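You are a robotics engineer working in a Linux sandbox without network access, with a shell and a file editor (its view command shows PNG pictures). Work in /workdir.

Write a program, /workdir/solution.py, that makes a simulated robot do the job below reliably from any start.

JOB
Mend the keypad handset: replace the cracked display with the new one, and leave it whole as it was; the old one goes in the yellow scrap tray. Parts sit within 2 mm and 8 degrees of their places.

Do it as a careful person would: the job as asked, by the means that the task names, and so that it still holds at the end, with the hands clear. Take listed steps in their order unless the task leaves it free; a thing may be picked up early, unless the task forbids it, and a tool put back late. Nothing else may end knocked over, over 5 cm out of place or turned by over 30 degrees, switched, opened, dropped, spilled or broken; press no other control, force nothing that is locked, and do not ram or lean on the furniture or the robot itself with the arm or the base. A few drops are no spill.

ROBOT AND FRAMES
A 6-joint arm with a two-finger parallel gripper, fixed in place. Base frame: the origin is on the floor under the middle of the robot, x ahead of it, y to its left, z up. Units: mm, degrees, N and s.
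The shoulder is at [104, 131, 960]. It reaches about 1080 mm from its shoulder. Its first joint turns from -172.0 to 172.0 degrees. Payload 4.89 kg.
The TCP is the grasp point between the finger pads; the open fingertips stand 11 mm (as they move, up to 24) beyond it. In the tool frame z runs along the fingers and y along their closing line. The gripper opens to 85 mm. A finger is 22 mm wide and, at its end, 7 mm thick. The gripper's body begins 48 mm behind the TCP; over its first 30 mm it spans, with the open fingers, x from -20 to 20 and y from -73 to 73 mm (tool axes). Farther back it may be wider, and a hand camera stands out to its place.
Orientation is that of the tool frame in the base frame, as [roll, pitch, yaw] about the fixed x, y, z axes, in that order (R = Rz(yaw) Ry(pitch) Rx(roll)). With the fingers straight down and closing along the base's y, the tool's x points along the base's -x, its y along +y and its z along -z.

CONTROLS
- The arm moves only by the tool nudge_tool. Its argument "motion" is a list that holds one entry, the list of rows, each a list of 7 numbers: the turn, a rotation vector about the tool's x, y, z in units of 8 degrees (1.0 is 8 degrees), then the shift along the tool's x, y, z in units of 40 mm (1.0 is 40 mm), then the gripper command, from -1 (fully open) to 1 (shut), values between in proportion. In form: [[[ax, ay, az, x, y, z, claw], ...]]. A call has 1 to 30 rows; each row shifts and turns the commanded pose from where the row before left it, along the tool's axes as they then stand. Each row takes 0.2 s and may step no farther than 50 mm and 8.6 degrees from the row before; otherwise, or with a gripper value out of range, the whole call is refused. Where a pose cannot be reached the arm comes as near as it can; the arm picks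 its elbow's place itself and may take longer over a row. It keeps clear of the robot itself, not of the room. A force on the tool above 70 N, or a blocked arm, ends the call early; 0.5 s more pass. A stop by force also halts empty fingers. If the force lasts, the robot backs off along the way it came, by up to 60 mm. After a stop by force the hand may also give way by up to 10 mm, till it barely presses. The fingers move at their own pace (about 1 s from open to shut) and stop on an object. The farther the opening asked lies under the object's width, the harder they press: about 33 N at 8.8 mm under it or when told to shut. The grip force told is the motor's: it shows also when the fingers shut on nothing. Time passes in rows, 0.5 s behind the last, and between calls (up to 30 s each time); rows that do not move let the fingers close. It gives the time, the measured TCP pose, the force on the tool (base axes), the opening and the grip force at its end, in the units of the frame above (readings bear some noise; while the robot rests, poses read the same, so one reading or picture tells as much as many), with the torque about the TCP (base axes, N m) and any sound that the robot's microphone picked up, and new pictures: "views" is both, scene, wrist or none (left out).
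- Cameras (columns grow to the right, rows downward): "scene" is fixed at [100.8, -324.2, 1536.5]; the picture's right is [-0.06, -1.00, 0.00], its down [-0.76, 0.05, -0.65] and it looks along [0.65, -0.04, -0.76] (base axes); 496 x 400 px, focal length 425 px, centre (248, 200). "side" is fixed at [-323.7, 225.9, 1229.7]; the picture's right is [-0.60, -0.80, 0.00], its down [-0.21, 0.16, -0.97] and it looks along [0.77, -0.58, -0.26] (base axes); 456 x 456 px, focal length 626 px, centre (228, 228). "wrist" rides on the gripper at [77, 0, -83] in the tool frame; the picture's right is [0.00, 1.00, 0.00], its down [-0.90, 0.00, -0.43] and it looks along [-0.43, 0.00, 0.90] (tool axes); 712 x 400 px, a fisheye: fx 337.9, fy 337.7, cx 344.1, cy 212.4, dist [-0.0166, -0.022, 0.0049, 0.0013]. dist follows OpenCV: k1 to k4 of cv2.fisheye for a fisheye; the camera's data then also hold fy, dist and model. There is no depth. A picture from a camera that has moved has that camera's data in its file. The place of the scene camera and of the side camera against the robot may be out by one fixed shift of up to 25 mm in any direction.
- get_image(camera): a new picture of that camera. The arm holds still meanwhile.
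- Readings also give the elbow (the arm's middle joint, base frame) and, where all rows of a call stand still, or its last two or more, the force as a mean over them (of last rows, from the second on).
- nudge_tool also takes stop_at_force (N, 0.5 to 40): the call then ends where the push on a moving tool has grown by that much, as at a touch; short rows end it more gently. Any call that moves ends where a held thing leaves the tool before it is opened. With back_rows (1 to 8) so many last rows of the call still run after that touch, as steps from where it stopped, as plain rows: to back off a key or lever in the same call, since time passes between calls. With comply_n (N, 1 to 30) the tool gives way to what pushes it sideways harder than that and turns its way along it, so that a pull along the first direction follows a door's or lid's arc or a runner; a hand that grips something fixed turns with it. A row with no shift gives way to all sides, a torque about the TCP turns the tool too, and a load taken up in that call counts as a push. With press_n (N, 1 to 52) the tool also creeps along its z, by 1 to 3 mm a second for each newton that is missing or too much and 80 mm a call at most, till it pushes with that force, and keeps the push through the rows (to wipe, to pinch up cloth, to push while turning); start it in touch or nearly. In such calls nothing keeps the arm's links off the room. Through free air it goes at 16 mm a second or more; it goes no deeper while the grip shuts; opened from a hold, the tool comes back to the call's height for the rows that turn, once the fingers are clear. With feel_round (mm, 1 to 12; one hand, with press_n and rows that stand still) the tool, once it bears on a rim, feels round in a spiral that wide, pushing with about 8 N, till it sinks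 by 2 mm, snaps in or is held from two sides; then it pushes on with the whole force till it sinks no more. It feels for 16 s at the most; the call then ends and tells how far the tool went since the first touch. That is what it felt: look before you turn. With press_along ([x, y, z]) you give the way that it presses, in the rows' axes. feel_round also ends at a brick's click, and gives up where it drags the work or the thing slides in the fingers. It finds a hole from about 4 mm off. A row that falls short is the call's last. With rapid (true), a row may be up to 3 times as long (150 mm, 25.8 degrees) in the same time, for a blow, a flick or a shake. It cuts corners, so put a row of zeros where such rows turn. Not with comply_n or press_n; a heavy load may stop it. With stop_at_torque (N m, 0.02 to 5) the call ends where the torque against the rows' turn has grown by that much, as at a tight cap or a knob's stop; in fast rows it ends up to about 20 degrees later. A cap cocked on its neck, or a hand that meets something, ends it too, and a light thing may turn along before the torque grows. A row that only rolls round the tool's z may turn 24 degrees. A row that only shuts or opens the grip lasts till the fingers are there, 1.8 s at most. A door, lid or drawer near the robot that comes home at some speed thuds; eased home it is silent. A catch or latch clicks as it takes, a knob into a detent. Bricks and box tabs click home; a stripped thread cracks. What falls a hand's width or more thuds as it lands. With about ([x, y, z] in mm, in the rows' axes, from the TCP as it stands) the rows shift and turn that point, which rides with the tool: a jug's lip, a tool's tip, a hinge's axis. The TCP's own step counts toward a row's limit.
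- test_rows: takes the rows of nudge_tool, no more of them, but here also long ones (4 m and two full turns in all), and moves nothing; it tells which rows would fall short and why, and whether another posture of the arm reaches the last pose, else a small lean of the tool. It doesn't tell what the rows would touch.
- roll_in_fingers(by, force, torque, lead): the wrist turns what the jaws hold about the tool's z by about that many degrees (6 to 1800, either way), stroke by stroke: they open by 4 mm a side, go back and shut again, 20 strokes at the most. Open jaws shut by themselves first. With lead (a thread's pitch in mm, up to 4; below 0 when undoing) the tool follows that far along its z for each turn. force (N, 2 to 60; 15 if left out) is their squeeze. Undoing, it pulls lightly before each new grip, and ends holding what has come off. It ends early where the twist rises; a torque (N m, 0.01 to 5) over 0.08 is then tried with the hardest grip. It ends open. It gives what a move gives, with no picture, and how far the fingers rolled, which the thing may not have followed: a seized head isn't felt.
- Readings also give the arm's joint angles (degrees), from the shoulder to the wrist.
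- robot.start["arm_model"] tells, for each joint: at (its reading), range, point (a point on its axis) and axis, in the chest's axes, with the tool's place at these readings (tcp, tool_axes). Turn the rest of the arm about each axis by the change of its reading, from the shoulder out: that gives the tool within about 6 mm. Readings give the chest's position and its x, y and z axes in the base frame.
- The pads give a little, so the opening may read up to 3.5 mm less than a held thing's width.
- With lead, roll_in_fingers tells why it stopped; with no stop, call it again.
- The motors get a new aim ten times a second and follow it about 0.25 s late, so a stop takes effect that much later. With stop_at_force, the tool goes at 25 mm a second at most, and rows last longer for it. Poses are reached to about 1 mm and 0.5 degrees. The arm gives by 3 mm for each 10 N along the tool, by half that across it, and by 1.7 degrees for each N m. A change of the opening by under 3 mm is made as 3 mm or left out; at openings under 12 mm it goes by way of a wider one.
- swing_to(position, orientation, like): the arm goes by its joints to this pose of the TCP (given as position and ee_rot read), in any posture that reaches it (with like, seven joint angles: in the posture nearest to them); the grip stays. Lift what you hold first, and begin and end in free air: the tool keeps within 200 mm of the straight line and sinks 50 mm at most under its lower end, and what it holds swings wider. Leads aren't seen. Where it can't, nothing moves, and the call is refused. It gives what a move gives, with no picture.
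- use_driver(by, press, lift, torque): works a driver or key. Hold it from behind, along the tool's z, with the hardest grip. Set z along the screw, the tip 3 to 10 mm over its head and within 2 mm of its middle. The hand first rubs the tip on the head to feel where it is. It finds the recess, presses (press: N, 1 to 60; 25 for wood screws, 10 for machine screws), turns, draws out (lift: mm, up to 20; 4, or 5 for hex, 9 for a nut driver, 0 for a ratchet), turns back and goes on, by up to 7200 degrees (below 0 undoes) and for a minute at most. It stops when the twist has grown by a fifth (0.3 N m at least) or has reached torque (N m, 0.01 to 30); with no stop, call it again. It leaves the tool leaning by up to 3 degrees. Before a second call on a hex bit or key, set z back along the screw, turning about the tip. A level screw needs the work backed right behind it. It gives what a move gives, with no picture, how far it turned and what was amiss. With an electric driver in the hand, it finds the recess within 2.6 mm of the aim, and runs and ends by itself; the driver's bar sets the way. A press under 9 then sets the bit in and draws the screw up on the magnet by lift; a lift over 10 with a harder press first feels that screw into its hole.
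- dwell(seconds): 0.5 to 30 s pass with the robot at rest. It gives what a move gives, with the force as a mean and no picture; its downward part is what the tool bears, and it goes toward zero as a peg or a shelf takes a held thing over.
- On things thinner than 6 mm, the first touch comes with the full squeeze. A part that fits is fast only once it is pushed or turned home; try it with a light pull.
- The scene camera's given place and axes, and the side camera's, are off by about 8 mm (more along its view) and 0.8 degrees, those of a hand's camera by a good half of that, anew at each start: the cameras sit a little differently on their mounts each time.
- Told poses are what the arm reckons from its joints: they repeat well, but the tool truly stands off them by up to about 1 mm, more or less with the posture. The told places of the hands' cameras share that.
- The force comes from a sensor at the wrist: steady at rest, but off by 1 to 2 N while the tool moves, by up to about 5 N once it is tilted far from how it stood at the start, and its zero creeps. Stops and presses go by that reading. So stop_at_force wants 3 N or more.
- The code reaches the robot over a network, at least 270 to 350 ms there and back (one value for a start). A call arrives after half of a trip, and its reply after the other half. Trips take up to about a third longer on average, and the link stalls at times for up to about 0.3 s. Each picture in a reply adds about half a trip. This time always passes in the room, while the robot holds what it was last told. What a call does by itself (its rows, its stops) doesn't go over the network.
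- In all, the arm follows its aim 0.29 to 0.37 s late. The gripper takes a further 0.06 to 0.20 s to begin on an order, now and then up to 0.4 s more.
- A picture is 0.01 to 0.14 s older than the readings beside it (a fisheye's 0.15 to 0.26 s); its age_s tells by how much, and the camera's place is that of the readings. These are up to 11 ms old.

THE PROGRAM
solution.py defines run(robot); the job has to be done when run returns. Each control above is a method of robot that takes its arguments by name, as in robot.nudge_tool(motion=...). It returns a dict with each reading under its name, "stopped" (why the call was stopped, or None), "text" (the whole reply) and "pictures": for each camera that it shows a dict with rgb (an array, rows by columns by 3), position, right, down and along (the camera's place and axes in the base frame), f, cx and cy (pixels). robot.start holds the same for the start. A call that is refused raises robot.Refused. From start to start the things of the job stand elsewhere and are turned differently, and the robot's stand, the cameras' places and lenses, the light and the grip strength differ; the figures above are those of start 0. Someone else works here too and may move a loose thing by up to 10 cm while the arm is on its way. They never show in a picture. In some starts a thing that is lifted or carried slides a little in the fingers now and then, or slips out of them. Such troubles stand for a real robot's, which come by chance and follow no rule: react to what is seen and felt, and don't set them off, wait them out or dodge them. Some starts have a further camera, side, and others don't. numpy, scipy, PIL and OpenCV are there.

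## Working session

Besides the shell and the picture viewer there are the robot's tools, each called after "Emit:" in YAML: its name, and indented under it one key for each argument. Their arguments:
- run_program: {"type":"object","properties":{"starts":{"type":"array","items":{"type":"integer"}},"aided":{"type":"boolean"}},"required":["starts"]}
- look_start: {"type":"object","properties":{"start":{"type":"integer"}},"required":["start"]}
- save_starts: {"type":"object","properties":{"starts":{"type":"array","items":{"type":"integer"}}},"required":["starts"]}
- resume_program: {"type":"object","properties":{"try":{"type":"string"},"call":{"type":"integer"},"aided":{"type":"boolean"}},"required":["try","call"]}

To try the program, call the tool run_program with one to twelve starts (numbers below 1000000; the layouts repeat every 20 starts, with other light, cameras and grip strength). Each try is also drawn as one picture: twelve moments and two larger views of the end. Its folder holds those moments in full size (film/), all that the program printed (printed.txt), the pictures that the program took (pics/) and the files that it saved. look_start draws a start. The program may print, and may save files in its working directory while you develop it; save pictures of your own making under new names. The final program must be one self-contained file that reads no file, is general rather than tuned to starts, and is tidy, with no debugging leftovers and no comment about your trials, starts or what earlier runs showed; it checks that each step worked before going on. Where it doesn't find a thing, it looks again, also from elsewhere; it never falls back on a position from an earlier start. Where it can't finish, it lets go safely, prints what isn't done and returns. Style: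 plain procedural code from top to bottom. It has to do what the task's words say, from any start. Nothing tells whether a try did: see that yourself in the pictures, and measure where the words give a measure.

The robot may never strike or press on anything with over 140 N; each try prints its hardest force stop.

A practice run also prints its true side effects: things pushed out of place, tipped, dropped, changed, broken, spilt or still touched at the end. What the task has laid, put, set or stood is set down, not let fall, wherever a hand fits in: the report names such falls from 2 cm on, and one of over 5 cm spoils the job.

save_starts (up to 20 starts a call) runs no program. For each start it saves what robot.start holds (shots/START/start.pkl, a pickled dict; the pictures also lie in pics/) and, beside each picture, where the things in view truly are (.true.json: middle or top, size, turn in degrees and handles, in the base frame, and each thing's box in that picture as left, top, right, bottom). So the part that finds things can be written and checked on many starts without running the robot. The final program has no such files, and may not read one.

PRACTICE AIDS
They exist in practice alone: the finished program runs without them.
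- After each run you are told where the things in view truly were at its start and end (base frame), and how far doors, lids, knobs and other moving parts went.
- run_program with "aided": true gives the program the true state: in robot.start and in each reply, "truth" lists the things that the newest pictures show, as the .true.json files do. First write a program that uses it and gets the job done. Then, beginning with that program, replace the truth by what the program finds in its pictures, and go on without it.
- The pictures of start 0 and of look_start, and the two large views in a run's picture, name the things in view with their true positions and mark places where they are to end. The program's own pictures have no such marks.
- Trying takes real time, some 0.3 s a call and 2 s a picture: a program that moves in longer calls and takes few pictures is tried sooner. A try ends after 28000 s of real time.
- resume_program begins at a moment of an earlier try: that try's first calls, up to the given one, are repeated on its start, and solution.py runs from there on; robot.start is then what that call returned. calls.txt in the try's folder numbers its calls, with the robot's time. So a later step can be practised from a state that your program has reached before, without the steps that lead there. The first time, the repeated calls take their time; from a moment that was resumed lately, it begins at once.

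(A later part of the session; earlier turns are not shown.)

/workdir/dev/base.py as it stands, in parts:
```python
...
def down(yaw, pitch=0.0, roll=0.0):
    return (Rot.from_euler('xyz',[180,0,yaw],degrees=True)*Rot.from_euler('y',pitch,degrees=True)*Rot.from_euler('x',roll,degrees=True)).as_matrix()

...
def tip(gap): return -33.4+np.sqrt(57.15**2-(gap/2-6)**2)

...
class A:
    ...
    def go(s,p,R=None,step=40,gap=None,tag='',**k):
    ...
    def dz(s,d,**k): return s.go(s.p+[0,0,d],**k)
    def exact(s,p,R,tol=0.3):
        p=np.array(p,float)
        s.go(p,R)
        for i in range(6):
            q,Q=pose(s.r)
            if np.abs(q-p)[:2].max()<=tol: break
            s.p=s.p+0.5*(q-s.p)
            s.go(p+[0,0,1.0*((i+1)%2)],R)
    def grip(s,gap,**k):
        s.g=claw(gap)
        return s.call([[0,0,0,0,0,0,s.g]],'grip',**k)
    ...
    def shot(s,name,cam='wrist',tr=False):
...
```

```bash
cd /workdir; cat runs/005_start0/printed.txt | cut -c1-260
```

```text
#1  t 3.4 p [635.2, -450.7, 899.2] rot [-179.8, -0.4, 90.0] F [0.2, 0.4, -0.3] T [-0.1, 0.05, 0.03] gap 60.5 0.1 
#2  t 5.0 p [634.7, -473.2, 804.7] rot [-179.8, -0.3, 90.2] F [0.3, 0.2, -0.3] T [-0.06, 0.05, 0.0] gap 60.5 0.0 
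#3  t 7.2 p [634.6, -473.5, 787.4] rot [-179.9, -0.2, 90.2] F [0.0, 0.0, 0.5] T [-0.04, 0.0, 0.02] gap 60.5 0.0 
#5 grip t 9.5 p [634.5, -473.6, 787.7] rot [-179.8, -0.2, 90.1] F [-0.5, 0.1, 0.6] T [-0.07, 0.09, 0.01] gap 48.1 28.5 ['mean force: [-0.22, 0.15, 0.68]']
#7  t 11.5 p [634.5, -473.6, 787.7] rot [-179.8, -0.2, 90.1] F [0.5, -0.2, -2.0] T [-0.06, 0.09, 0.01] gap 48.1 28.4 
#8  t 12.9 p [634.7, -473.8, 791.1] rot [-179.9, -0.2, 90.2] F [-0.1, 0.1, 0.2] T [-0.03, -0.01, 0.02] gap 48.1 28.2 ['heard: pop']
#9  t 14.3 p [634.8, -473.3, 792.5] rot [-179.9, -0.2, 90.2] F [-0.3, -0.1, 0.0] T [-0.02, -0.03, 0.0] gap 48.1 28.5 
#10  t 15.6 p [634.9, -473.7, 793.5] rot [-179.9, -0.2, 90.2] F [-0.1, 0.1, -0.3] T [-0.03, -0.01, 0.01] gap 48.1 28.6 
#11  t 17.0 p [634.8, -473.6, 795.1] rot [-179.9, -0.2, 90.2] F [-0.3, -0.1, -0.3] T [-0.01, -0.01, -0.01] gap 48.1 28.0 
#12  t 18.4 p [634.8, -473.6, 797.0] rot [-179.9, -0.2, 90.2] F [0.0, 0.2, -0.4] T [-0.05, 0.02, -0.01] gap 48.1 28.7 
#13  t 19.8 p [635.0, -473.5, 798.8] rot [-179.9, -0.2, 90.2] F [-0.1, 0.3, -0.4] T [-0.05, 0.0, -0.01] gap 48.1 28.0 
#14  t 21.1 p [634.8, -473.6, 800.6] rot [-179.9, -0.2, 90.2] F [0.0, -0.3, -0.5] T [0.02, -0.01, -0.02] gap 48.1 28.7 
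      rubber keypad [635.0, -444.0, 769.0] -180.0 0 [765.0, 774.0]
      new display [525.0, -418.0, 752.0] -177.0 0 [750.0, 754.0]
      white display bezel [635.0, -496.0, 768.0] -180.0 0 [765.0, 771.0]
      clear display window [635.0, -496.0, 771.0] -180.0 0 [770.0, 772.0]
      red front cover [635.0, -473.0, 782.0] -180.0 0 [778.0, 787.0]
      cracked display [635.0, -496.0, 767.0] -180.0 0 [765.0, 769.0]
#16  t 23.5 p [634.9, -473.4, 831.5] rot [-179.9, -0.2, 90.2] F [-0.1, 0.1, -0.4] T [-0.04, -0.01, -0.01] gap 48.1 28.2 
      rubber keypad [635.0, -444.0, 769.0] -180.0 0 [765.0, 774.0]
      new display [525.0, -418.0, 752.0] -177.0 0 [750.0, 754.0]
      white display bezel [635.0, -496.0, 768.0] -180.0 0 [765.0, 771.0]
      clear display window [635.0, -496.0, 771.0] -180.0 0 [770.0, 772.0]
      red front cover [635.0, -473.0, 813.0] -180.0 0 [809.0, 817.0]
      cracked display [635.0, -496.0, 767.0] -180.0 0 [765.0, 769.0]
#18  t 25.8 p [770.5, -524.7, 831.3] rot [-179.8, -0.2, 90.2] F [-0.5, -0.1, -0.4] T [-0.02, -0.06, 0.01] gap 48.1 28.4 
#19  t 27.4 p [770.1, -525.1, 773.5] rot [-179.9, -0.2, 90.2] F [-0.2, 0.4, -0.2] T [-0.08, -0.03, 0.01] gap 48.1 28.5 
#20  t 30.6 p [770.2, -525.1, 765.7] rot [-179.9, -0.2, 90.2] F [-0.3, 0.2, 1.1] T [-0.04, -0.01, 0.03] gap 48.1 28.4 ['stopped in row 11: the force on the tool changed by as much as was asked; the commanded po']
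#21 grip t 32.1 p [770.2, -525.1, 765.7] rot [-179.9, -0.2, 90.2] F [-0.2, -0.1, 0.4] T [-0.01, -0.02, 0.04] gap 58.0 0.1 ['mean force: [-0.22, -0.07, 0.34]']
#22  t 33.5 p [770.0, -525.0, 819.8] rot [179.7, 0.3, 89.6] F [-0.7, 0.1, -0.6] T [-0.05, -0.09, 0.01] gap 58.0 0.2 
      rubber keypad [635.0, -444.0, 769.0] -180.0 0 [765.0, 774.0]
      new display [525.0, -418.0, 752.0] -177.0 0 [750.0, 754.0]
      white display bezel [635.0, -496.0, 768.0] -180.0 0 [765.0, 771.0]
      clear display window [635.0, -496.0, 771.0] -180.0 0 [770.0, 772.0]
      red front cover [771.0, -525.0, 747.0] -180.0 0 [743.0, 752.0]
      cracked display [635.0, -496.0, 767.0] -180.0 0 [765.0, 769.0]
#24  t 35.9 p [634.9, -500.2, 805.1] rot [179.5, 0.3, 89.7] F [0.1, 0.1, -0.3] T [0.0, 0.02, 0.01] gap 84.8 0.1 
      rubber keypad [635.0, -444.0, 769.0] -180.0 0 [765.0, 774.0]
      new display [525.0, -418.0, 752.0] -177.0 0 [750.0, 754.0]
      white display bezel [635.0, -496.0, 768.0] -180.0 0 [765.0, 771.0]
      clear display window [635.0, -496.0, 771.0] -180.0 0 [770.0, 772.0]
      red front cover [771.0, -525.0, 747.0] -180.0 0 [743.0, 752.0]
      cracked display [635.0, -496.0, 767.0] -180.0 0 [765.0, 769.0]
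#26  t 38.0 p [634.9, -519.8, 799.7] rot [179.8, -19.7, 89.8] F [0.4, 0.3, 0.1] T [-0.08, 0.09, -0.01] gap 84.8 0.0 
#28  t 42.2 p [634.9, -495.9, 799.9] rot [-179.6, 0.0, 180.0] F [0.3, 0.6, 0.0] T [-0.08, 0.06, 0.02] gap 84.8 0.1 
#30  t 44.6 p [670.2, -496.2, 799.8] rot [-179.7, 29.9, 179.8] F [-0.3, -0.2, -0.3] T [0.04, -0.09, 0.05] gap 84.8 0.0 
#32  t 48.7 p [634.7, -496.1, 839.6] rot [-180.0, 0.3, 89.9] F [0.0, 0.3, 0.1] T [-0.05, 0.01, -0.01] gap 84.8 0.0 
```

```bash
cd /workdir; cat > dev/m.py <<'EOF'
import sys,cv2,numpy as np
# m.py dir scale x0 x1 y0 y1 cols names...   (crop in the picture turned upside down)
d=sys.argv[1]; s=float(sys.argv[2]); x0,x1,y0,y1,c=map(int,sys.argv[3:8]); ims=[]
for n in sys.argv[8:]:
    im=cv2.imread(f'{d}/{n}.png')[::-1,::-1][y0:y1,x0:x1]
    im=cv2.resize(im,None,fx=s,fy=s,interpolation=cv2.INTER_CUBIC); cv2.putText(im,n,(5,18),0,0.6,(0,255,255),2); ims.append(im)
while len(ims)%c: ims.append(ims[0]*0)
cv2.imwrite('/workdir/pics/m.png',np.vstack([np.hstack(ims[i:i+c]) for i in range(0,len(ims),c)]))
EOF
python3 dev/m.py runs/005_start0 3 230 510 0 260 2 w0 w1 w2 w3 c1 c3
```

```text
(no output)
```

View /workdir/pics/m.png

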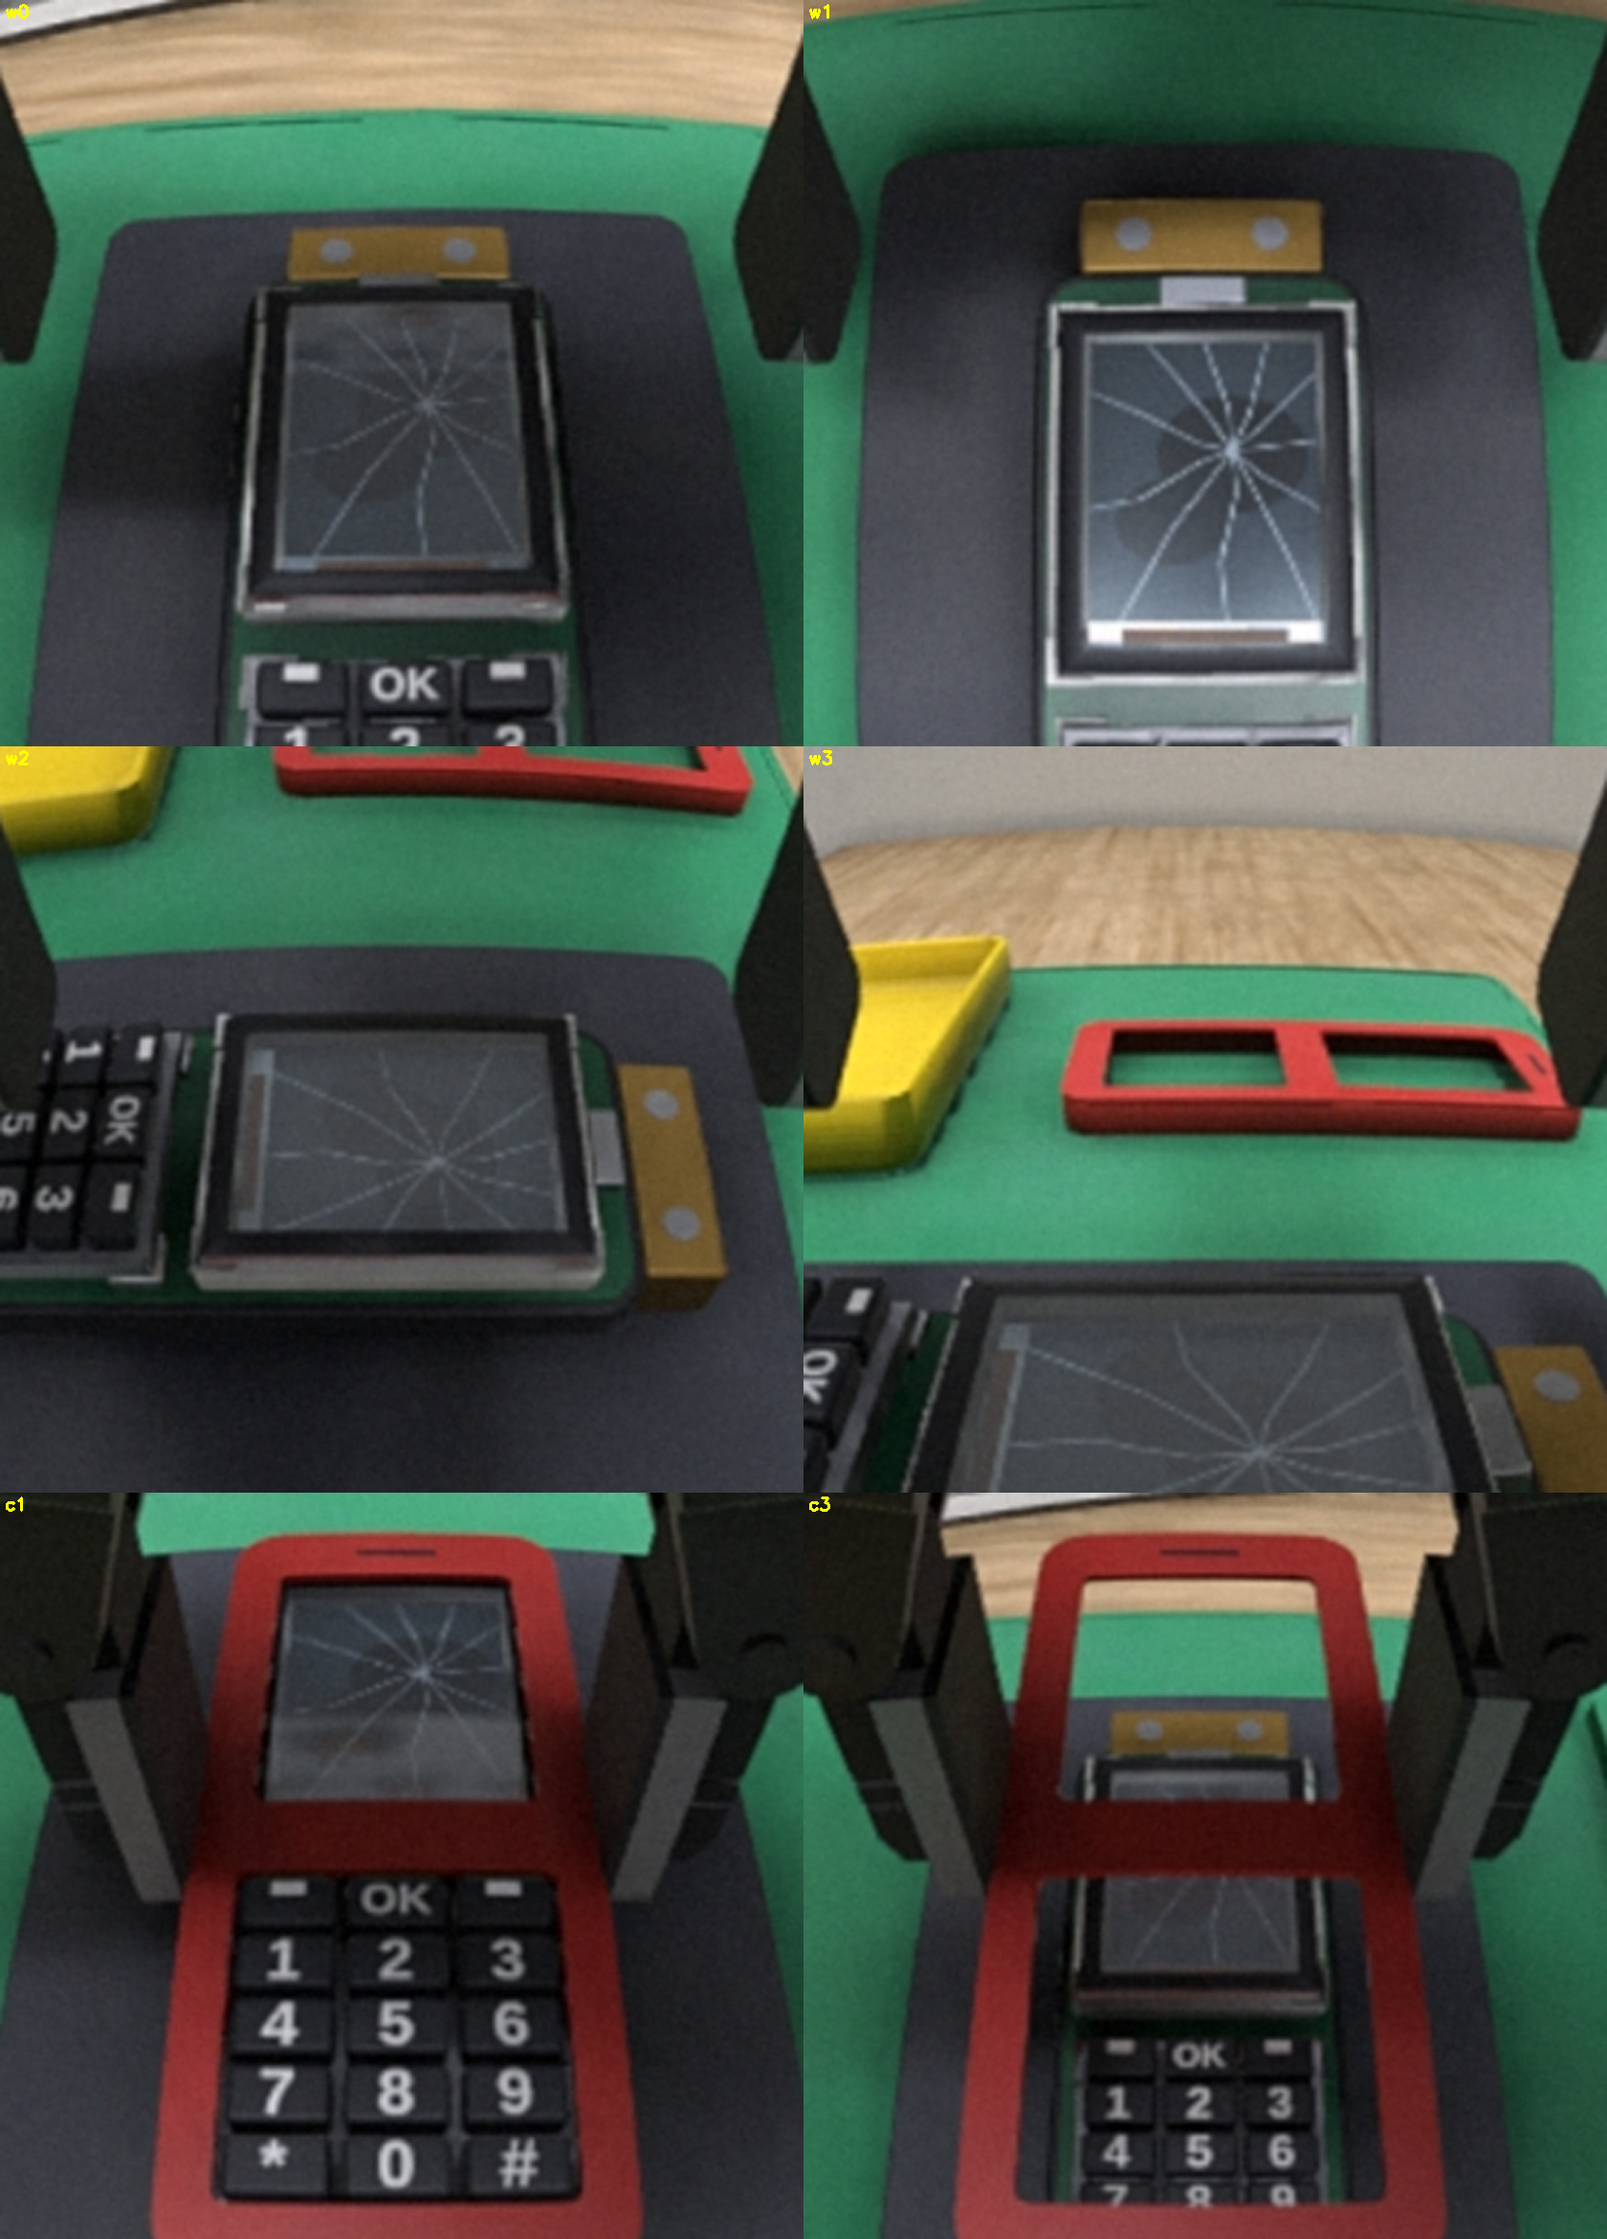

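```bash
cd /workdir; cat > dev/e5.py <<'EOF'
def run(robot):
    a=A(robot); D=down(90)
    a.go([635,-496,800],D,gap=48)
    a.exact([635,-496,796],D)
    a.go([635,-496,766+tip(41)],D,step=2,stop_at_force=5)
    a.shot('b0')
    a.grip(32)
    a.shot('b1')
    for i in range(6): a.dz(1.5,step=0.75)
    a.shot('b2',tr=True)
    a.go([635,-496,815],D,step=10)
    a.shot('b3',tr=True)
    a.go([525,-535,815],D,step=15)
    a.go([525,-535,778],D,step=10)
    a.shot('b4',tr=True)
    a.go([525,-535,768],D,step=1,stop_at_force=4)
    a.grip(52)
    a.go([525,-535,800],D)
    a.shot('b5',tr=True)
    a.go([635,-500,800],D,gap=85); a.shot('d0',tr=True)
    a.go([635,-520,795],down(90,20)); a.shot('d1')
    a.go([635,-496,795],down(180)); a.shot('d2')
    a.go([635,-496,820],D)
EOF
cat dev/base.py dev/e5.py > solution.py
```

```text
(no output)
```

Emit:
resume_program:
  try: "005_start0"
  call: 32
  aided: true

```text
start 0: the program ran to its end; ended at 96 s after 34 calls; force stops 0; side effects: none; picture: runs/006_start0/film.png
truly, at the start (base frame, mm): rubber keypad middle [635.0, -444.0, 769.0], turned 180.0 degrees; new display middle [525.0, -418.0, 752.0], turned -177.0 degrees; white display bezel middle [635.0, -496.0, 768.0], turned 180.0 degrees; clear display window middle [635.0, -496.0, 771.0], turned 180.0 degrees; red front cover middle [635.0, -473.0, 769.0], turned 180.0 degrees; cracked display middle [635.0, -496.0, 767.0], turned 180.0 degrees; scrap top [790.0, -398.0, 747.0], turned 180.0 degrees
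truly, at the end (base frame, mm): rubber keypad middle [635.0, -444.0, 769.0], turned -180.0 degrees; new display middle [525.0, -418.0, 752.0], turned -177.0 degrees; white display bezel middle [526.0, -535.0, 753.0], turned 180.0 degrees; clear display window middle [526.0, -535.0, 756.0], turned 180.0 degrees; red front cover middle [771.0, -525.0, 747.0], turned -180.0 degrees; cracked display middle [635.0, -496.0, 767.0], turned -180.0 degrees; scrap top [790.0, -398.0, 747.0], turned 180.0 degrees; clamped keypad handset middle [635.0, -473.0, 755.0], turned -180.0 degrees; green parts mat middle [635.0, -463.0, 745.0], turned -180.0 degrees; yellow scrap tray middle [790.0, -398.0, 752.0], turned 180.0 degrees; keypad handset leaflet middle [606.0, -755.0, 873.0], turned -172.0 degrees
ked display [635.0, -496.0, 767.0] -180.0 0 [765.0, 769.0]
#21  t 75.8 p [525.2, -535.6, 815.6] rot [179.9, -0.2, 90.0] F [-0.2, 0.7, -0.4] T [-0.11, -0.02, -0.01] gap 41.2 29.1 
#22  t 77.6 p [525.3, -534.7, 778.5] rot [179.9, -0.2, 90.0] F [-0.3, 0.4, 0.4] T [-0.09, -0.02, 0.03] gap 41.2 29.1 
      rubber keypad [635.0, -444.0, 769.0] -180.0 0 [765.0, 774.0]
      new display [525.0, -418.0, 752.0] -177.0 0 [750.0, 754.0]
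      white display bezel [526.0, -535.0, 758.0] 180.0 0 [755.0, 761.0]
      clear display window [526.0, -535.0, 761.0] 180.0 0 [760.0, 762.0]
      red front cover [771.0, -525.0, 747.0] -180.0 0 [743.0, 752.0]
      cracked display [635.0, -496.0, 767.0] -180.0 0 [765.0, 769.0]
#24  t 80.6 p [525.2, -534.6, 772.9] rot [179.9, -0.2, 90.0] F [-0.7, 0.1, 0.3] T [-0.05, -0.09, 0.02] gap 41.2 28.8 ['stopped in row 8: the force on the tool changed by as much as was asked; the commanded pos']
#25 grip t 82.0 p [525.2, -534.6, 772.9] rot [179.9, -0.2, 90.0] F [-0.1, 0.1, 0.1] T [-0.04, -0.02, 0.03] gap 52.7 0.1 ['mean force: [-0.41, 0.14, 0.26]']
#26  t 83.2 p [525.4, -535.0, 799.6] rot [180.0, 0.3, 90.0] F [-0.2, 0.5, -0.6] T [-0.1, -0.02, -0.01] gap 52.7 0.2 
      rubber keypad [635.0, -444.0, 769.0] -180.0 0 [765.0, 774.0]
      new display [525.0, -418.0, 752.0] -177.0 0 [750.0, 754.0]
      white display bezel [526.0, -535.0, 753.0] 180.0 0 [750.0, 756.0]
      clear display window [526.0, -535.0, 756.0] 180.0 0 [755.0, 757.0]
      red front cover [771.0, -525.0, 747.0] -180.0 0 [743.0, 752.0]
      cracked display [635.0, -496.0, 767.0] -180.0 0 [765.0, 769.0]
#28  t 85.3 p [635.6, -499.7, 799.5] rot [-179.8, 0.3, 90.0] F [-0.2, -0.2, -0.1] T [0.0, -0.06, 0.01] gap 85.1 0.0 
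      rubber keypad [635.0, -444.0, 769.0] -180.0 0 [765.0, 774.0]
      new display [525.0, -418.0, 752.0] -177.0 0 [750.0, 754.0]
      white display bezel [526.0, -535.0, 753.0] 180.0 0 [750.0, 756.0]
      clear display window [526.0, -535.0, 756.0] 180.0 0 [755.0, 757.0]
      red front cover [771.0, -525.0, 747.0] -180.0 0 [743.0, 752.0]
      cracked display [635.0, -496.0, 767.0] -180.0 0 [765.0, 769.0]
#30  t 87.5 p [635.6, -520.6, 795.2] rot [-179.9, -19.8, 90.0] F [0.1, 0.7, 0.9] T [-0.18, 0.04, -0.04] gap 85.1 0.1 
#32  t 91.7 p [635.3, -496.6, 795.3] rot [-179.9, -0.2, -179.8] F [-0.2, -0.1, 0.2] T [0.0, -0.04, 0.0] gap 85.1 0.0 
#34  t 95.7 p [635.1, -496.5, 820.1] rot [-179.9, 0.2, 89.8] F [-0.1, -0.1, -0.3] T [-0.02, -0.01, -0.01] gap 85.1 0.1
```

```bash
cd /workdir; ls runs; cat runs/006*/printed.txt | cut -c1-230 | grep -v -E "rubber|new disp|red front" | head -34
```

```text
002_start0
003_start0
004_start0
005_start0
006_start0
#1  t 50.5 p [635.0, -495.5, 800.2] rot [179.9, -0.2, 90.0] F [0.0, 0.2, 0.0] T [-0.04, 0.02, 0.02] gap 48.1 0.0 
#2  t 51.7 p [634.9, -495.6, 796.1] rot [179.9, -0.2, 90.0] F [-0.1, 0.0, -0.2] T [-0.02, -0.01, 0.03] gap 48.1 0.0 
#3  t 52.9 p [635.2, -495.6, 797.2] rot [179.9, -0.2, 90.0] F [0.0, 0.2, -0.2] T [-0.05, 0.0, 0.02] gap 48.1 0.0 
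#4  t 54.2 p [635.1, -495.7, 796.1] rot [179.9, -0.2, 90.0] F [0.0, 0.0, 0.0] T [-0.02, -0.01, 0.0] gap 48.1 0.0 
#5  t 55.4 p [634.9, -496.9, 797.4] rot [179.9, -0.2, 90.0] F [0.2, 0.8, -0.1] T [-0.13, 0.03, 0.01] gap 48.1 0.0 
#6  t 56.6 p [635.1, -495.7, 796.1] rot [179.9, -0.2, 90.0] F [-0.1, 0.6, -0.1] T [-0.11, -0.02, 0.02] gap 48.1 0.0 
#7  t 57.7 p [635.1, -495.8, 796.2] rot [179.9, -0.2, 90.0] F [-0.2, 0.8, -0.3] T [-0.13, -0.02, 0.02] gap 48.1 0.0 
#8  t 59.8 p [634.8, -495.5, 787.6] rot [179.9, -0.2, 90.0] F [-0.3, 0.3, 0.1] T [-0.06, -0.06, 0.03] gap 48.1 0.0 
#10 grip t 61.9 p [634.8, -495.5, 788.0] rot [179.9, -0.2, 90.0] F [-0.6, 0.3, 0.0] T [-0.05, -0.09, 0.03] gap 41.2 28.2 ['mean force: [-0.58, 0.33, 0.0]']
#12  t 63.8 p [634.9, -495.7, 789.0] rot [179.9, -0.2, 90.0] F [-0.5, 0.2, -0.5] T [-0.04, -0.07, 0.01] gap 41.2 28.1 
#13  t 65.2 p [635.1, -495.5, 790.9] rot [179.9, -0.2, 90.0] F [-0.3, 0.4, 0.0] T [-0.07, -0.05, 0.0] gap 41.2 28.2 
#14  t 66.6 p [635.0, -495.8, 792.6] rot [179.9, -0.2, 90.0] F [-0.7, 0.3, -0.1] T [-0.04, -0.11, -0.01] gap 41.2 28.7 
#15  t 68.0 p [635.0, -495.5, 794.5] rot [179.9, -0.2, 90.0] F [-0.5, 0.2, -0.1] T [-0.03, -0.08, 0.0] gap 41.2 28.3 
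#16  t 69.3 p [634.9, -495.7, 795.6] rot [179.9, -0.2, 90.0] F [-0.1, 0.0, -0.3] T [-0.03, -0.01, -0.01] gap 41.2 28.1 
#17  t 70.7 p [635.0, -495.7, 797.2] rot [179.9, -0.2, 90.0] F [0.0, 0.1, -0.2] T [-0.03, 0.01, -0.01] gap 41.2 28.6 
      white display bezel [635.0, -496.0, 777.0] 180.0 0 [774.0, 780.0]
      clear display window [635.0, -496.0, 780.0] 180.0 0 [779.0, 781.0]
      cracked display [635.0, -496.0, 767.0] -180.0 0 [765.0, 769.0]
#19  t 72.7 p [635.1, -495.5, 815.4] rot [179.9, -0.2, 90.0] F [0.3, 0.3, -0.5] T [-0.05, 0.04, 0.01] gap 41.2 28.5 
      white display bezel [635.0, -496.0, 795.0] 180.0 0 [792.0, 798.0]
      clear display window [635.0, -496.0, 798.0] 180.0 0 [797.0, 799.0]
      cracked display [635.0, -496.0, 767.0] -180.0 0 [765.0, 769.0]
#21  t 75.8 p [525.2, -535.6, 815.6] rot [179.9, -0.2, 90.0] F [-0.2, 0.7, -0.4] T [-0.11, -0.02, -0.01] gap 41.2 29.1 
#22  t 77.6 p [525.3, -534.7, 778.5] rot [179.9, -0.2, 90.0] F [-0.3, 0.4, 0.4] T [-0.09, -0.02, 0.03] gap 41.2 29.1 
      white display bezel [526.0, -535.0, 758.0] 180.0 0 [755.0, 761.0]
      clear display window [526.0, -535.0, 761.0] 180.0 0 [760.0, 762.0]
      cracked display [635.0, -496.0, 767.0] -180.0 0 [765.0, 769.0]
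#24  t 80.6 p [525.2, -534.6, 772.9] rot [179.9, -0.2, 90.0] F [-0.7, 0.1, 0.3] T [-0.05, -0.09, 0.02] gap 41.2 28.8 ['stopped in row 8: the force on the tool changed by as much as was asked; the commanded pos']
#25 grip t 82.0 p [525.2, -534.6, 772.9] rot [179.9, -0.2, 90.0] F [-0.1, 0.1, 0.1] T [-0.04, -0.02, 0.03] gap 52.7 0.1 ['mean force: [-0.41, 0.14, 0.26]']
#26  t 83.2 p [525.4, -535.0, 799.6] rot [180.0, 0.3, 90.0] F [-0.2, 0.5, -0.6] T [-0.1, -0.02, -0.01] gap 52.7 0.2 
      white display bezel [526.0, -535.0, 753.0] 180.0 0 [750.0, 756.0]
      clear display window [526.0, -535.0, 756.0] 180.0 0 [755.0, 757.0]
      cracked display [635.0, -496.0, 767.0] -180.0 0 [765.0, 769.0]
#28  t 85.3 p [635.6, -499.7, 799.5] rot [-179.8, 0.3, 90.0] F [-0.2, -0.2, -0.1] T [0.0, -0.06, 0.01] gap 85.1 0.0 
```

```bash
cd /workdir; cat > dev/e6.py <<'EOF'
def run(robot):
    a=A(robot); D=down(90)
    a.go([635,-496,800],D,gap=41)
    a.exact([635,-496,796],D)
    a.go([635,-496,765.9+tip(34)],D,step=2,stop_at_force=5)
    a.shot('e0')
    a.grip(25)
    a.shot('e1')
    for i in range(4): a.dz(1.5,step=0.75)
    a.go([635,-496,815],D,step=10)
    a.shot('e3',tr=True)
    a.go([790,-398,815],D,step=25)
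    a.go([790,-398,778],D,step=10)
    a.go([790,-398,765],D,step=1,stop_at_force=4)
    a.grip(45)
    a.go([790,-398,815],D)
    a.shot('e5',tr=True)
    a.go([635,-500,800],D,gap=85); a.shot('s0')
    a.go([635,-520,790],down(90,20)); a.shot('s1')
    a.go([635,-496,790],down(180)); a.shot('s2')
    a.go([655,-496,785],down(180,-20)); a.shot('s3')
    a.go([635,-496,820],D)
EOF
cat dev/base.py dev/e6.py > solution.py
```

```text
(no output)
```

Emit:
resume_program:
  try: "006_start0"
  call: 66
  aided: true

```text
start 0: the program ran to its end; ended at 137 s after 27 calls; force stops 0; side effects: none; picture: runs/007_start0/film.png
truly, at the start (base frame, mm): rubber keypad middle [635.0, -444.0, 769.0], turned 180.0 degrees; new display middle [525.0, -418.0, 752.0], turned -177.0 degrees; white display bezel middle [635.0, -496.0, 768.0], turned 180.0 degrees; clear display window middle [635.0, -496.0, 771.0], turned 180.0 degrees; red front cover middle [635.0, -473.0, 769.0], turned 180.0 degrees; cracked display middle [635.0, -496.0, 767.0], turned 180.0 degrees; scrap top [790.0, -398.0, 747.0], turned 180.0 degrees
truly, at the end (base frame, mm): rubber keypad middle [635.0, -444.0, 769.0], turned 180.0 degrees; new display middle [525.0, -418.0, 752.0], turned -177.0 degrees; white display bezel middle [526.0, -535.0, 753.0], turned 180.0 degrees; clear display window middle [526.0, -535.0, 756.0], turned 180.0 degrees; red front cover middle [771.0, -525.0, 747.0], turned -180.0 degrees; cracked display middle [790.0, -397.0, 749.0], turned -180.0 degrees; scrap top [790.0, -398.0, 747.0], turned 180.0 degrees; clamped keypad handset middle [635.0, -473.0, 755.0], turned 180.0 degrees; green parts mat middle [635.0, -463.0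, 745.0], turned 180.0 degrees; yellow scrap tray middle [790.0, -398.0, 752.0], turned 180.0 degrees; keypad handset leaflet middle [606.0, -755.0, 873.0], turned -172.0 degrees
.0 
#9  t 108.0 p [635.0, -496.1, 793.6] rot [-179.9, 0.0, 90.0] F [-0.1, 0.3, 0.2] T [-0.05, -0.01, 0.0] gap 34.0 30.8 
#10  t 109.5 p [635.0, -496.3, 795.1] rot [-179.9, 0.0, 90.0] F [-0.1, 0.4, -0.2] T [-0.06, 0.0, 0.0] gap 34.0 30.5 
#11  t 111.0 p [634.7, -496.1, 814.8] rot [-179.9, 0.0, 90.0] F [0.0, 0.5, -0.4] T [-0.08, 0.0, -0.01] gap 34.0 30.6 
      rubber keypad [635.0, -444.0, 769.0] -180.0 0 [765.0, 774.0]
      new display [525.0, -418.0, 752.0] -177.0 0 [750.0, 754.0]
      white display bezel [526.0, -535.0, 753.0] 180.0 0 [750.0, 756.0]
      clear display window [526.0, -535.0, 756.0] 180.0 0 [755.0, 757.0]
      red front cover [771.0, -525.0, 747.0] -180.0 0 [743.0, 752.0]
      cracked display [635.0, -496.0, 793.0] -180.0 0 [791.0, 794.0]
#13  t 114.2 p [789.7, -396.6, 815.4] rot [179.8, 0.1, 90.0] F [-0.5, 0.3, -0.3] T [-0.06, -0.08, -0.01] gap 34.0 30.6 
#14  t 116.0 p [790.1, -397.0, 778.8] rot [179.8, 0.1, 90.0] F [-0.1, 0.5, 0.4] T [-0.09, 0.0, 0.02] gap 34.0 31.1 
#15  t 119.2 p [790.2, -396.9, 771.2] rot [179.9, 0.1, 90.0] F [0.0, 0.1, 0.5] T [-0.04, -0.01, 0.02] gap 34.0 30.5 ['stopped in row 12: the force on the tool changed by as much as was asked; the commanded po']
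#16 grip t 120.6 p [790.2, -396.9, 771.2] rot [179.8, 0.1, 90.0] F [-0.2, 0.7, -0.1] T [-0.12, -0.01, 0.0] gap 45.5 0.0 ['mean force: [-0.06, 0.49, 0.2]']
#17  t 122.0 p [789.6, -397.9, 815.3] rot [179.8, 0.1, 90.0] F [-0.5, 0.8, 0.1] T [-0.13, -0.06, 0.01] gap 45.5 0.1 
      rubber keypad [635.0, -444.0, 769.0] -180.0 0 [765.0, 774.0]
      new display [525.0, -418.0, 752.0] -177.0 0 [750.0, 754.0]
      white display bezel [526.0, -535.0, 753.0] 180.0 0 [750.0, 756.0]
      clear display window [526.0, -535.0, 756.0] 180.0 0 [755.0, 757.0]
      red front cover [771.0, -525.0, 747.0] -180.0 0 [743.0, 752.0]
      cracked display [790.0, -397.0, 749.0] -180.0 0 [747.0, 751.0]
#19  t 124.5 p [635.0, -501.2, 800.1] rot [-180.0, -0.1, 90.1] F [-0.4, 0.5, 0.3] T [-0.09, -0.01, 0.0] gap 85.1 0.0 
#21  t 126.7 p [635.3, -520.8, 790.4] rot [-179.9, -20.1, 90.1] F [-0.7, -0.1, 0.3] T [-0.04, -0.05, -0.05] gap 85.1 0.1 
#23  t 130.8 p [635.0, -496.7, 790.0] rot [179.8, -0.1, -179.6] F [-0.1, 0.2, 0.2] T [-0.05, -0.02, 0.0] gap 85.1 0.1 
#25  t 133.0 p [654.6, -496.8, 786.7] rot [179.4, 20.0, -179.8] F [-3.2, 0.6, 4.4] T [0.16, -0.04, 0.12] gap 85.7 0.8 
#27  t 137.1 p [635.5, -497.2, 819.2] rot [-179.8, -0.1, 90.2] F [0.0, 0.4, -0.7] T [-0.06, 0.01, 0.0] gap 85.1 0.1
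```

```bash
cd /workdir; tail -3 runs/006*/calls.txt; cat runs/007*/printed.txt | cut -c1-230 | grep -v -E "rubber|new disp|red front" | head -20; cp runs/006_start0/{d0,d1,b3,b5}.png runs/007_start0/;  python3 dev/m.py runs/007_start0 3 230 510 0 240 2 s0 s1 s2 s3 d1 b5
```

```text
64 91.7 s nudge_tool
65 92.0 s get_image
66 95.7 s nudge_tool
#1  t 97.5 p [635.3, -496.1, 799.9] rot [-179.8, 0.0, 90.0] F [-0.1, -0.2, 0.3] T [0.03, 0.0, 0.03] gap 41.6 0.0 
#2  t 98.7 p [635.1, -496.2, 795.8] rot [-179.8, 0.0, 90.0] F [-0.5, 0.2, 0.7] T [-0.05, -0.05, 0.02] gap 41.6 0.0 
#3  t 100.5 p [635.3, -496.2, 788.3] rot [-179.8, 0.0, 90.0] F [-0.5, 0.2, 0.7] T [-0.05, -0.05, 0.01] gap 41.6 0.0 
#5 grip t 103.3 p [635.1, -496.2, 788.5] rot [-179.8, 0.0, 90.0] F [0.0, 0.4, 0.2] T [-0.08, 0.02, 0.0] gap 34.0 32.6 ['mean force: [-0.34, 0.33, 0.56]']
#7  t 105.2 p [635.0, -496.2, 789.6] rot [-179.8, 0.0, 90.0] F [-0.3, 0.5, 0.2] T [-0.09, -0.03, -0.01] gap 34.0 30.7 
#8  t 106.6 p [635.0, -496.3, 791.3] rot [-179.9, 0.0, 90.0] F [-0.1, 0.2, 0.0] T [-0.04, -0.01, 0.0] gap 34.0 31.0 
#9  t 108.0 p [635.0, -496.1, 793.6] rot [-179.9, 0.0, 90.0] F [-0.1, 0.3, 0.2] T [-0.05, -0.01, 0.0] gap 34.0 30.8 
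#10  t 109.5 p [635.0, -496.3, 795.1] rot [-179.9, 0.0, 90.0] F [-0.1, 0.4, -0.2] T [-0.06, 0.0, 0.0] gap 34.0 30.5 
#11  t 111.0 p [634.7, -496.1, 814.8] rot [-179.9, 0.0, 90.0] F [0.0, 0.5, -0.4] T [-0.08, 0.0, -0.01] gap 34.0 30.6 
      white display bezel [526.0, -535.0, 753.0] 180.0 0 [750.0, 756.0]
      clear display window [526.0, -535.0, 756.0] 180.0 0 [755.0, 757.0]
      cracked display [635.0, -496.0, 793.0] -180.0 0 [791.0, 794.0]
#13  t 114.2 p [789.7, -396.6, 815.4] rot [179.8, 0.1, 90.0] F [-0.5, 0.3, -0.3] T [-0.06, -0.08, -0.01] gap 34.0 30.6 
#14  t 116.0 p [790.1, -397.0, 778.8] rot [179.8, 0.1, 90.0] F [-0.1, 0.5, 0.4] T [-0.09, 0.0, 0.02] gap 34.0 31.1 
#15  t 119.2 p [790.2, -396.9, 771.2] rot [179.9, 0.1, 90.0] F [0.0, 0.1, 0.5] T [-0.04, -0.01, 0.02] gap 34.0 30.5 ['stopped in row 12: the force on the tool changed by as much as was asked; the commanded po']
#16 grip t 120.6 p [790.2, -396.9, 771.2] rot [179.8, 0.1, 90.0] F [-0.2, 0.7, -0.1] T [-0.12, -0.01, 0.0] gap 45.5 0.0 ['mean force: [-0.06, 0.49, 0.2]']
#17  t 122.0 p [789.6, -397.9, 815.3] rot [179.8, 0.1, 90.0] F [-0.5, 0.8, 0.1] T [-0.13, -0.06, 0.01] gap 45.5 0.1 
      white display bezel [526.0, -535.0, 753.0] 180.0 0 [750.0, 756.0]
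      clear display window [526.0, -535.0, 756.0] 180.0 0 [755.0, 757.0]
      cracked display [790.0, -397.0, 749.0] -180.0 0 [747.0, 751.0]
```

View /workdir/pics/m.png

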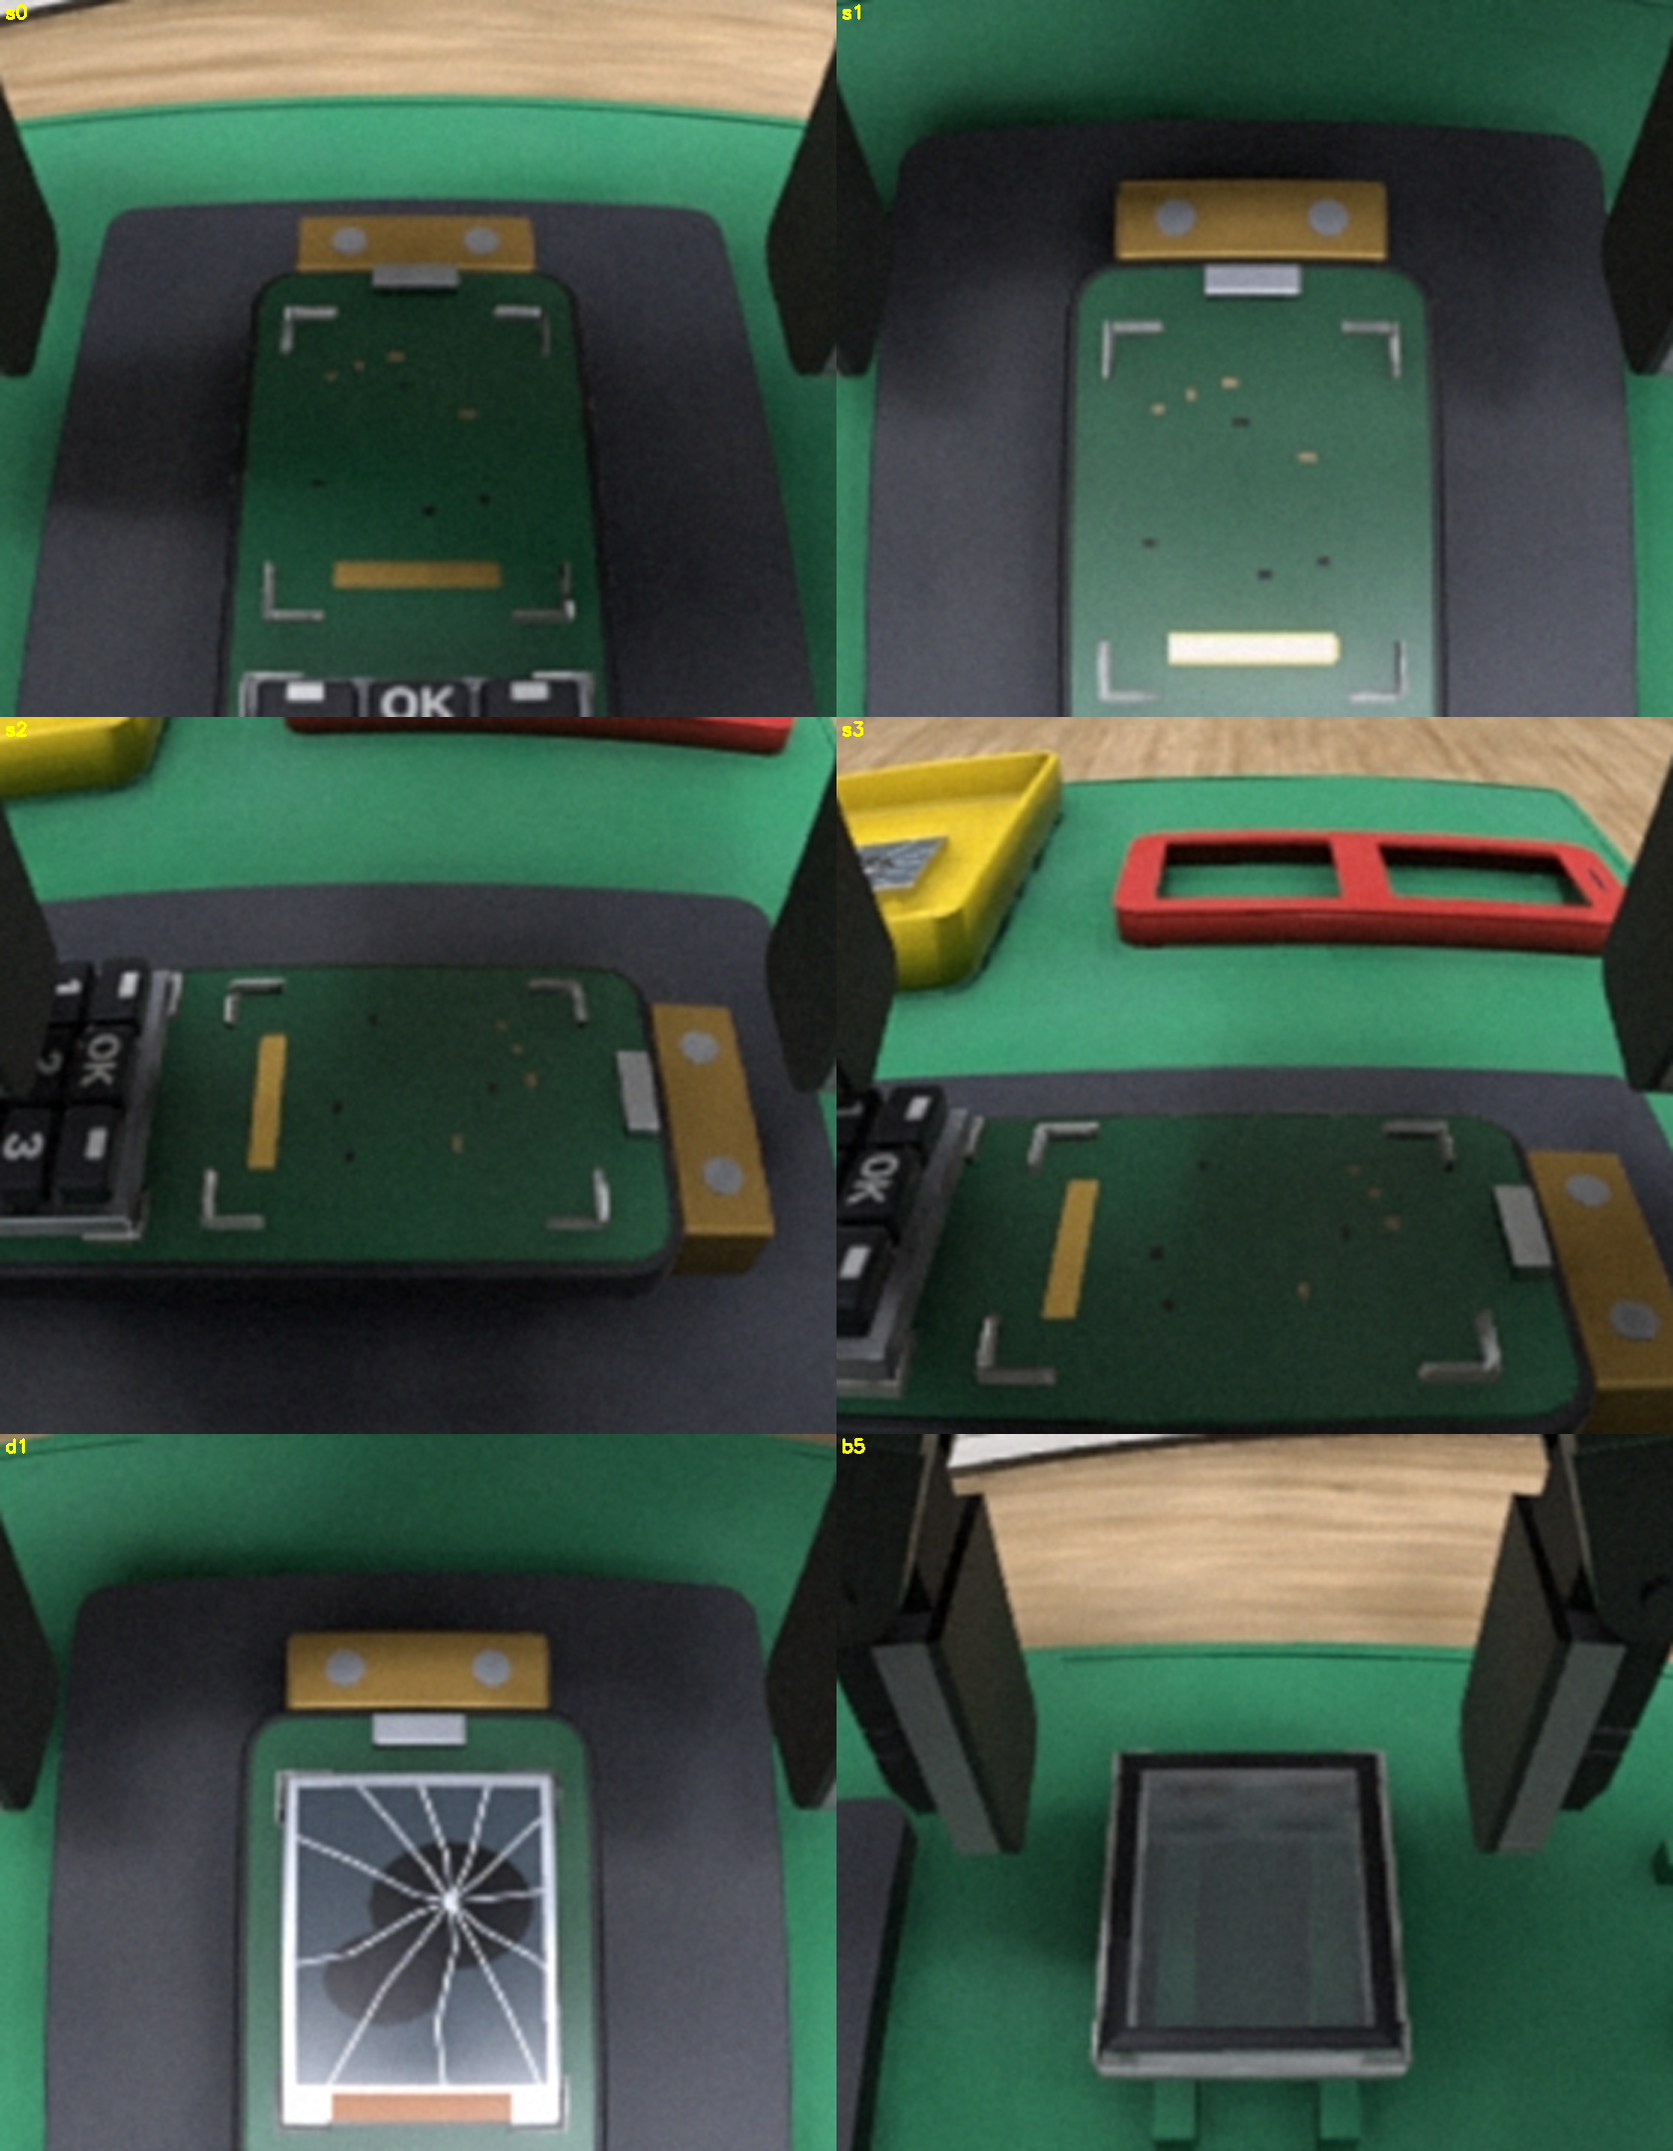

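```bash
cd /workdir; cat > dev/e7.py <<'EOF'
def probe(a,c,R,offs,z0,z1):
    for o in offs:
        p=np.array([c[0]+o[0],c[1]+o[1],z0])
        Rr=Rot.from_euler('z',o[2],degrees=True).as_matrix()@R
        a.quiet=True
        a.exact(p,Rr,0.2)
        a.go([p[0],p[1],z1],Rr,step=0.7,stop_at_force=4)
        r=a.r
        print('off',o,'at',np.round(np.array(r['position'])-[c[0],c[1],0],1),'F',r['contact_force'],'T',r['wrist_torque'],r['ee_rot'],r['stopped'] is not None, [l for l in r['text'].split('\n') if 'heard' in l])
        a.go([a.p[0],a.p[1],z0],Rr,step=3)
        a.quiet=False
def run(robot):
    a=A(robot); D=down(90)
    a.go([525,-418,800],down(93),gap=44)
    a.exact([525,-418,782],down(93))
    a.shot('n0')
    a.go([525,-418,750.9+tip(34)],step=2,stop_at_force=5)
    a.grip(25)
    a.shot('n1')
    a.dz(5,step=2); a.go([525,-418,815],step=10)
    a.shot('n2',tr=True)
    a.go([635,-496,815],D,step=25)
    a.go([635,-496,793],D,step=10)
    a.shot('n3',tr=True)
    probe(a,[635,-496],D,[(0,0,0)]+[(x,0,0) for x in (-1.5,-1,-0.5,0.5,1,1.5)]+[(0,y,0) for y in (-1.5,-1,-0.5,0.5,1,1.5)]+[(0,0,1),(0,0,2),(0,0,-1),(0,0,-2),(0,0,0)],793,785)
    a.shot('n4',tr=True)
    a.exact([635,-496,793],D,0.2)
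    a.go([635,-496,785],D,step=0.7,stop_at_force=4)
    a.grip(42)
    a.go([635,-496,805],D,step=5)
    a.shot('n5',tr=True)
EOF
sed -i 's/^    def show(s,tag=.*/    quiet=False\n    def show(s,tag=""):\n        if s.quiet: return/' dev/base.py
cat dev/base.py dev/e7.py > solution.py
```

```text
(no output)
```

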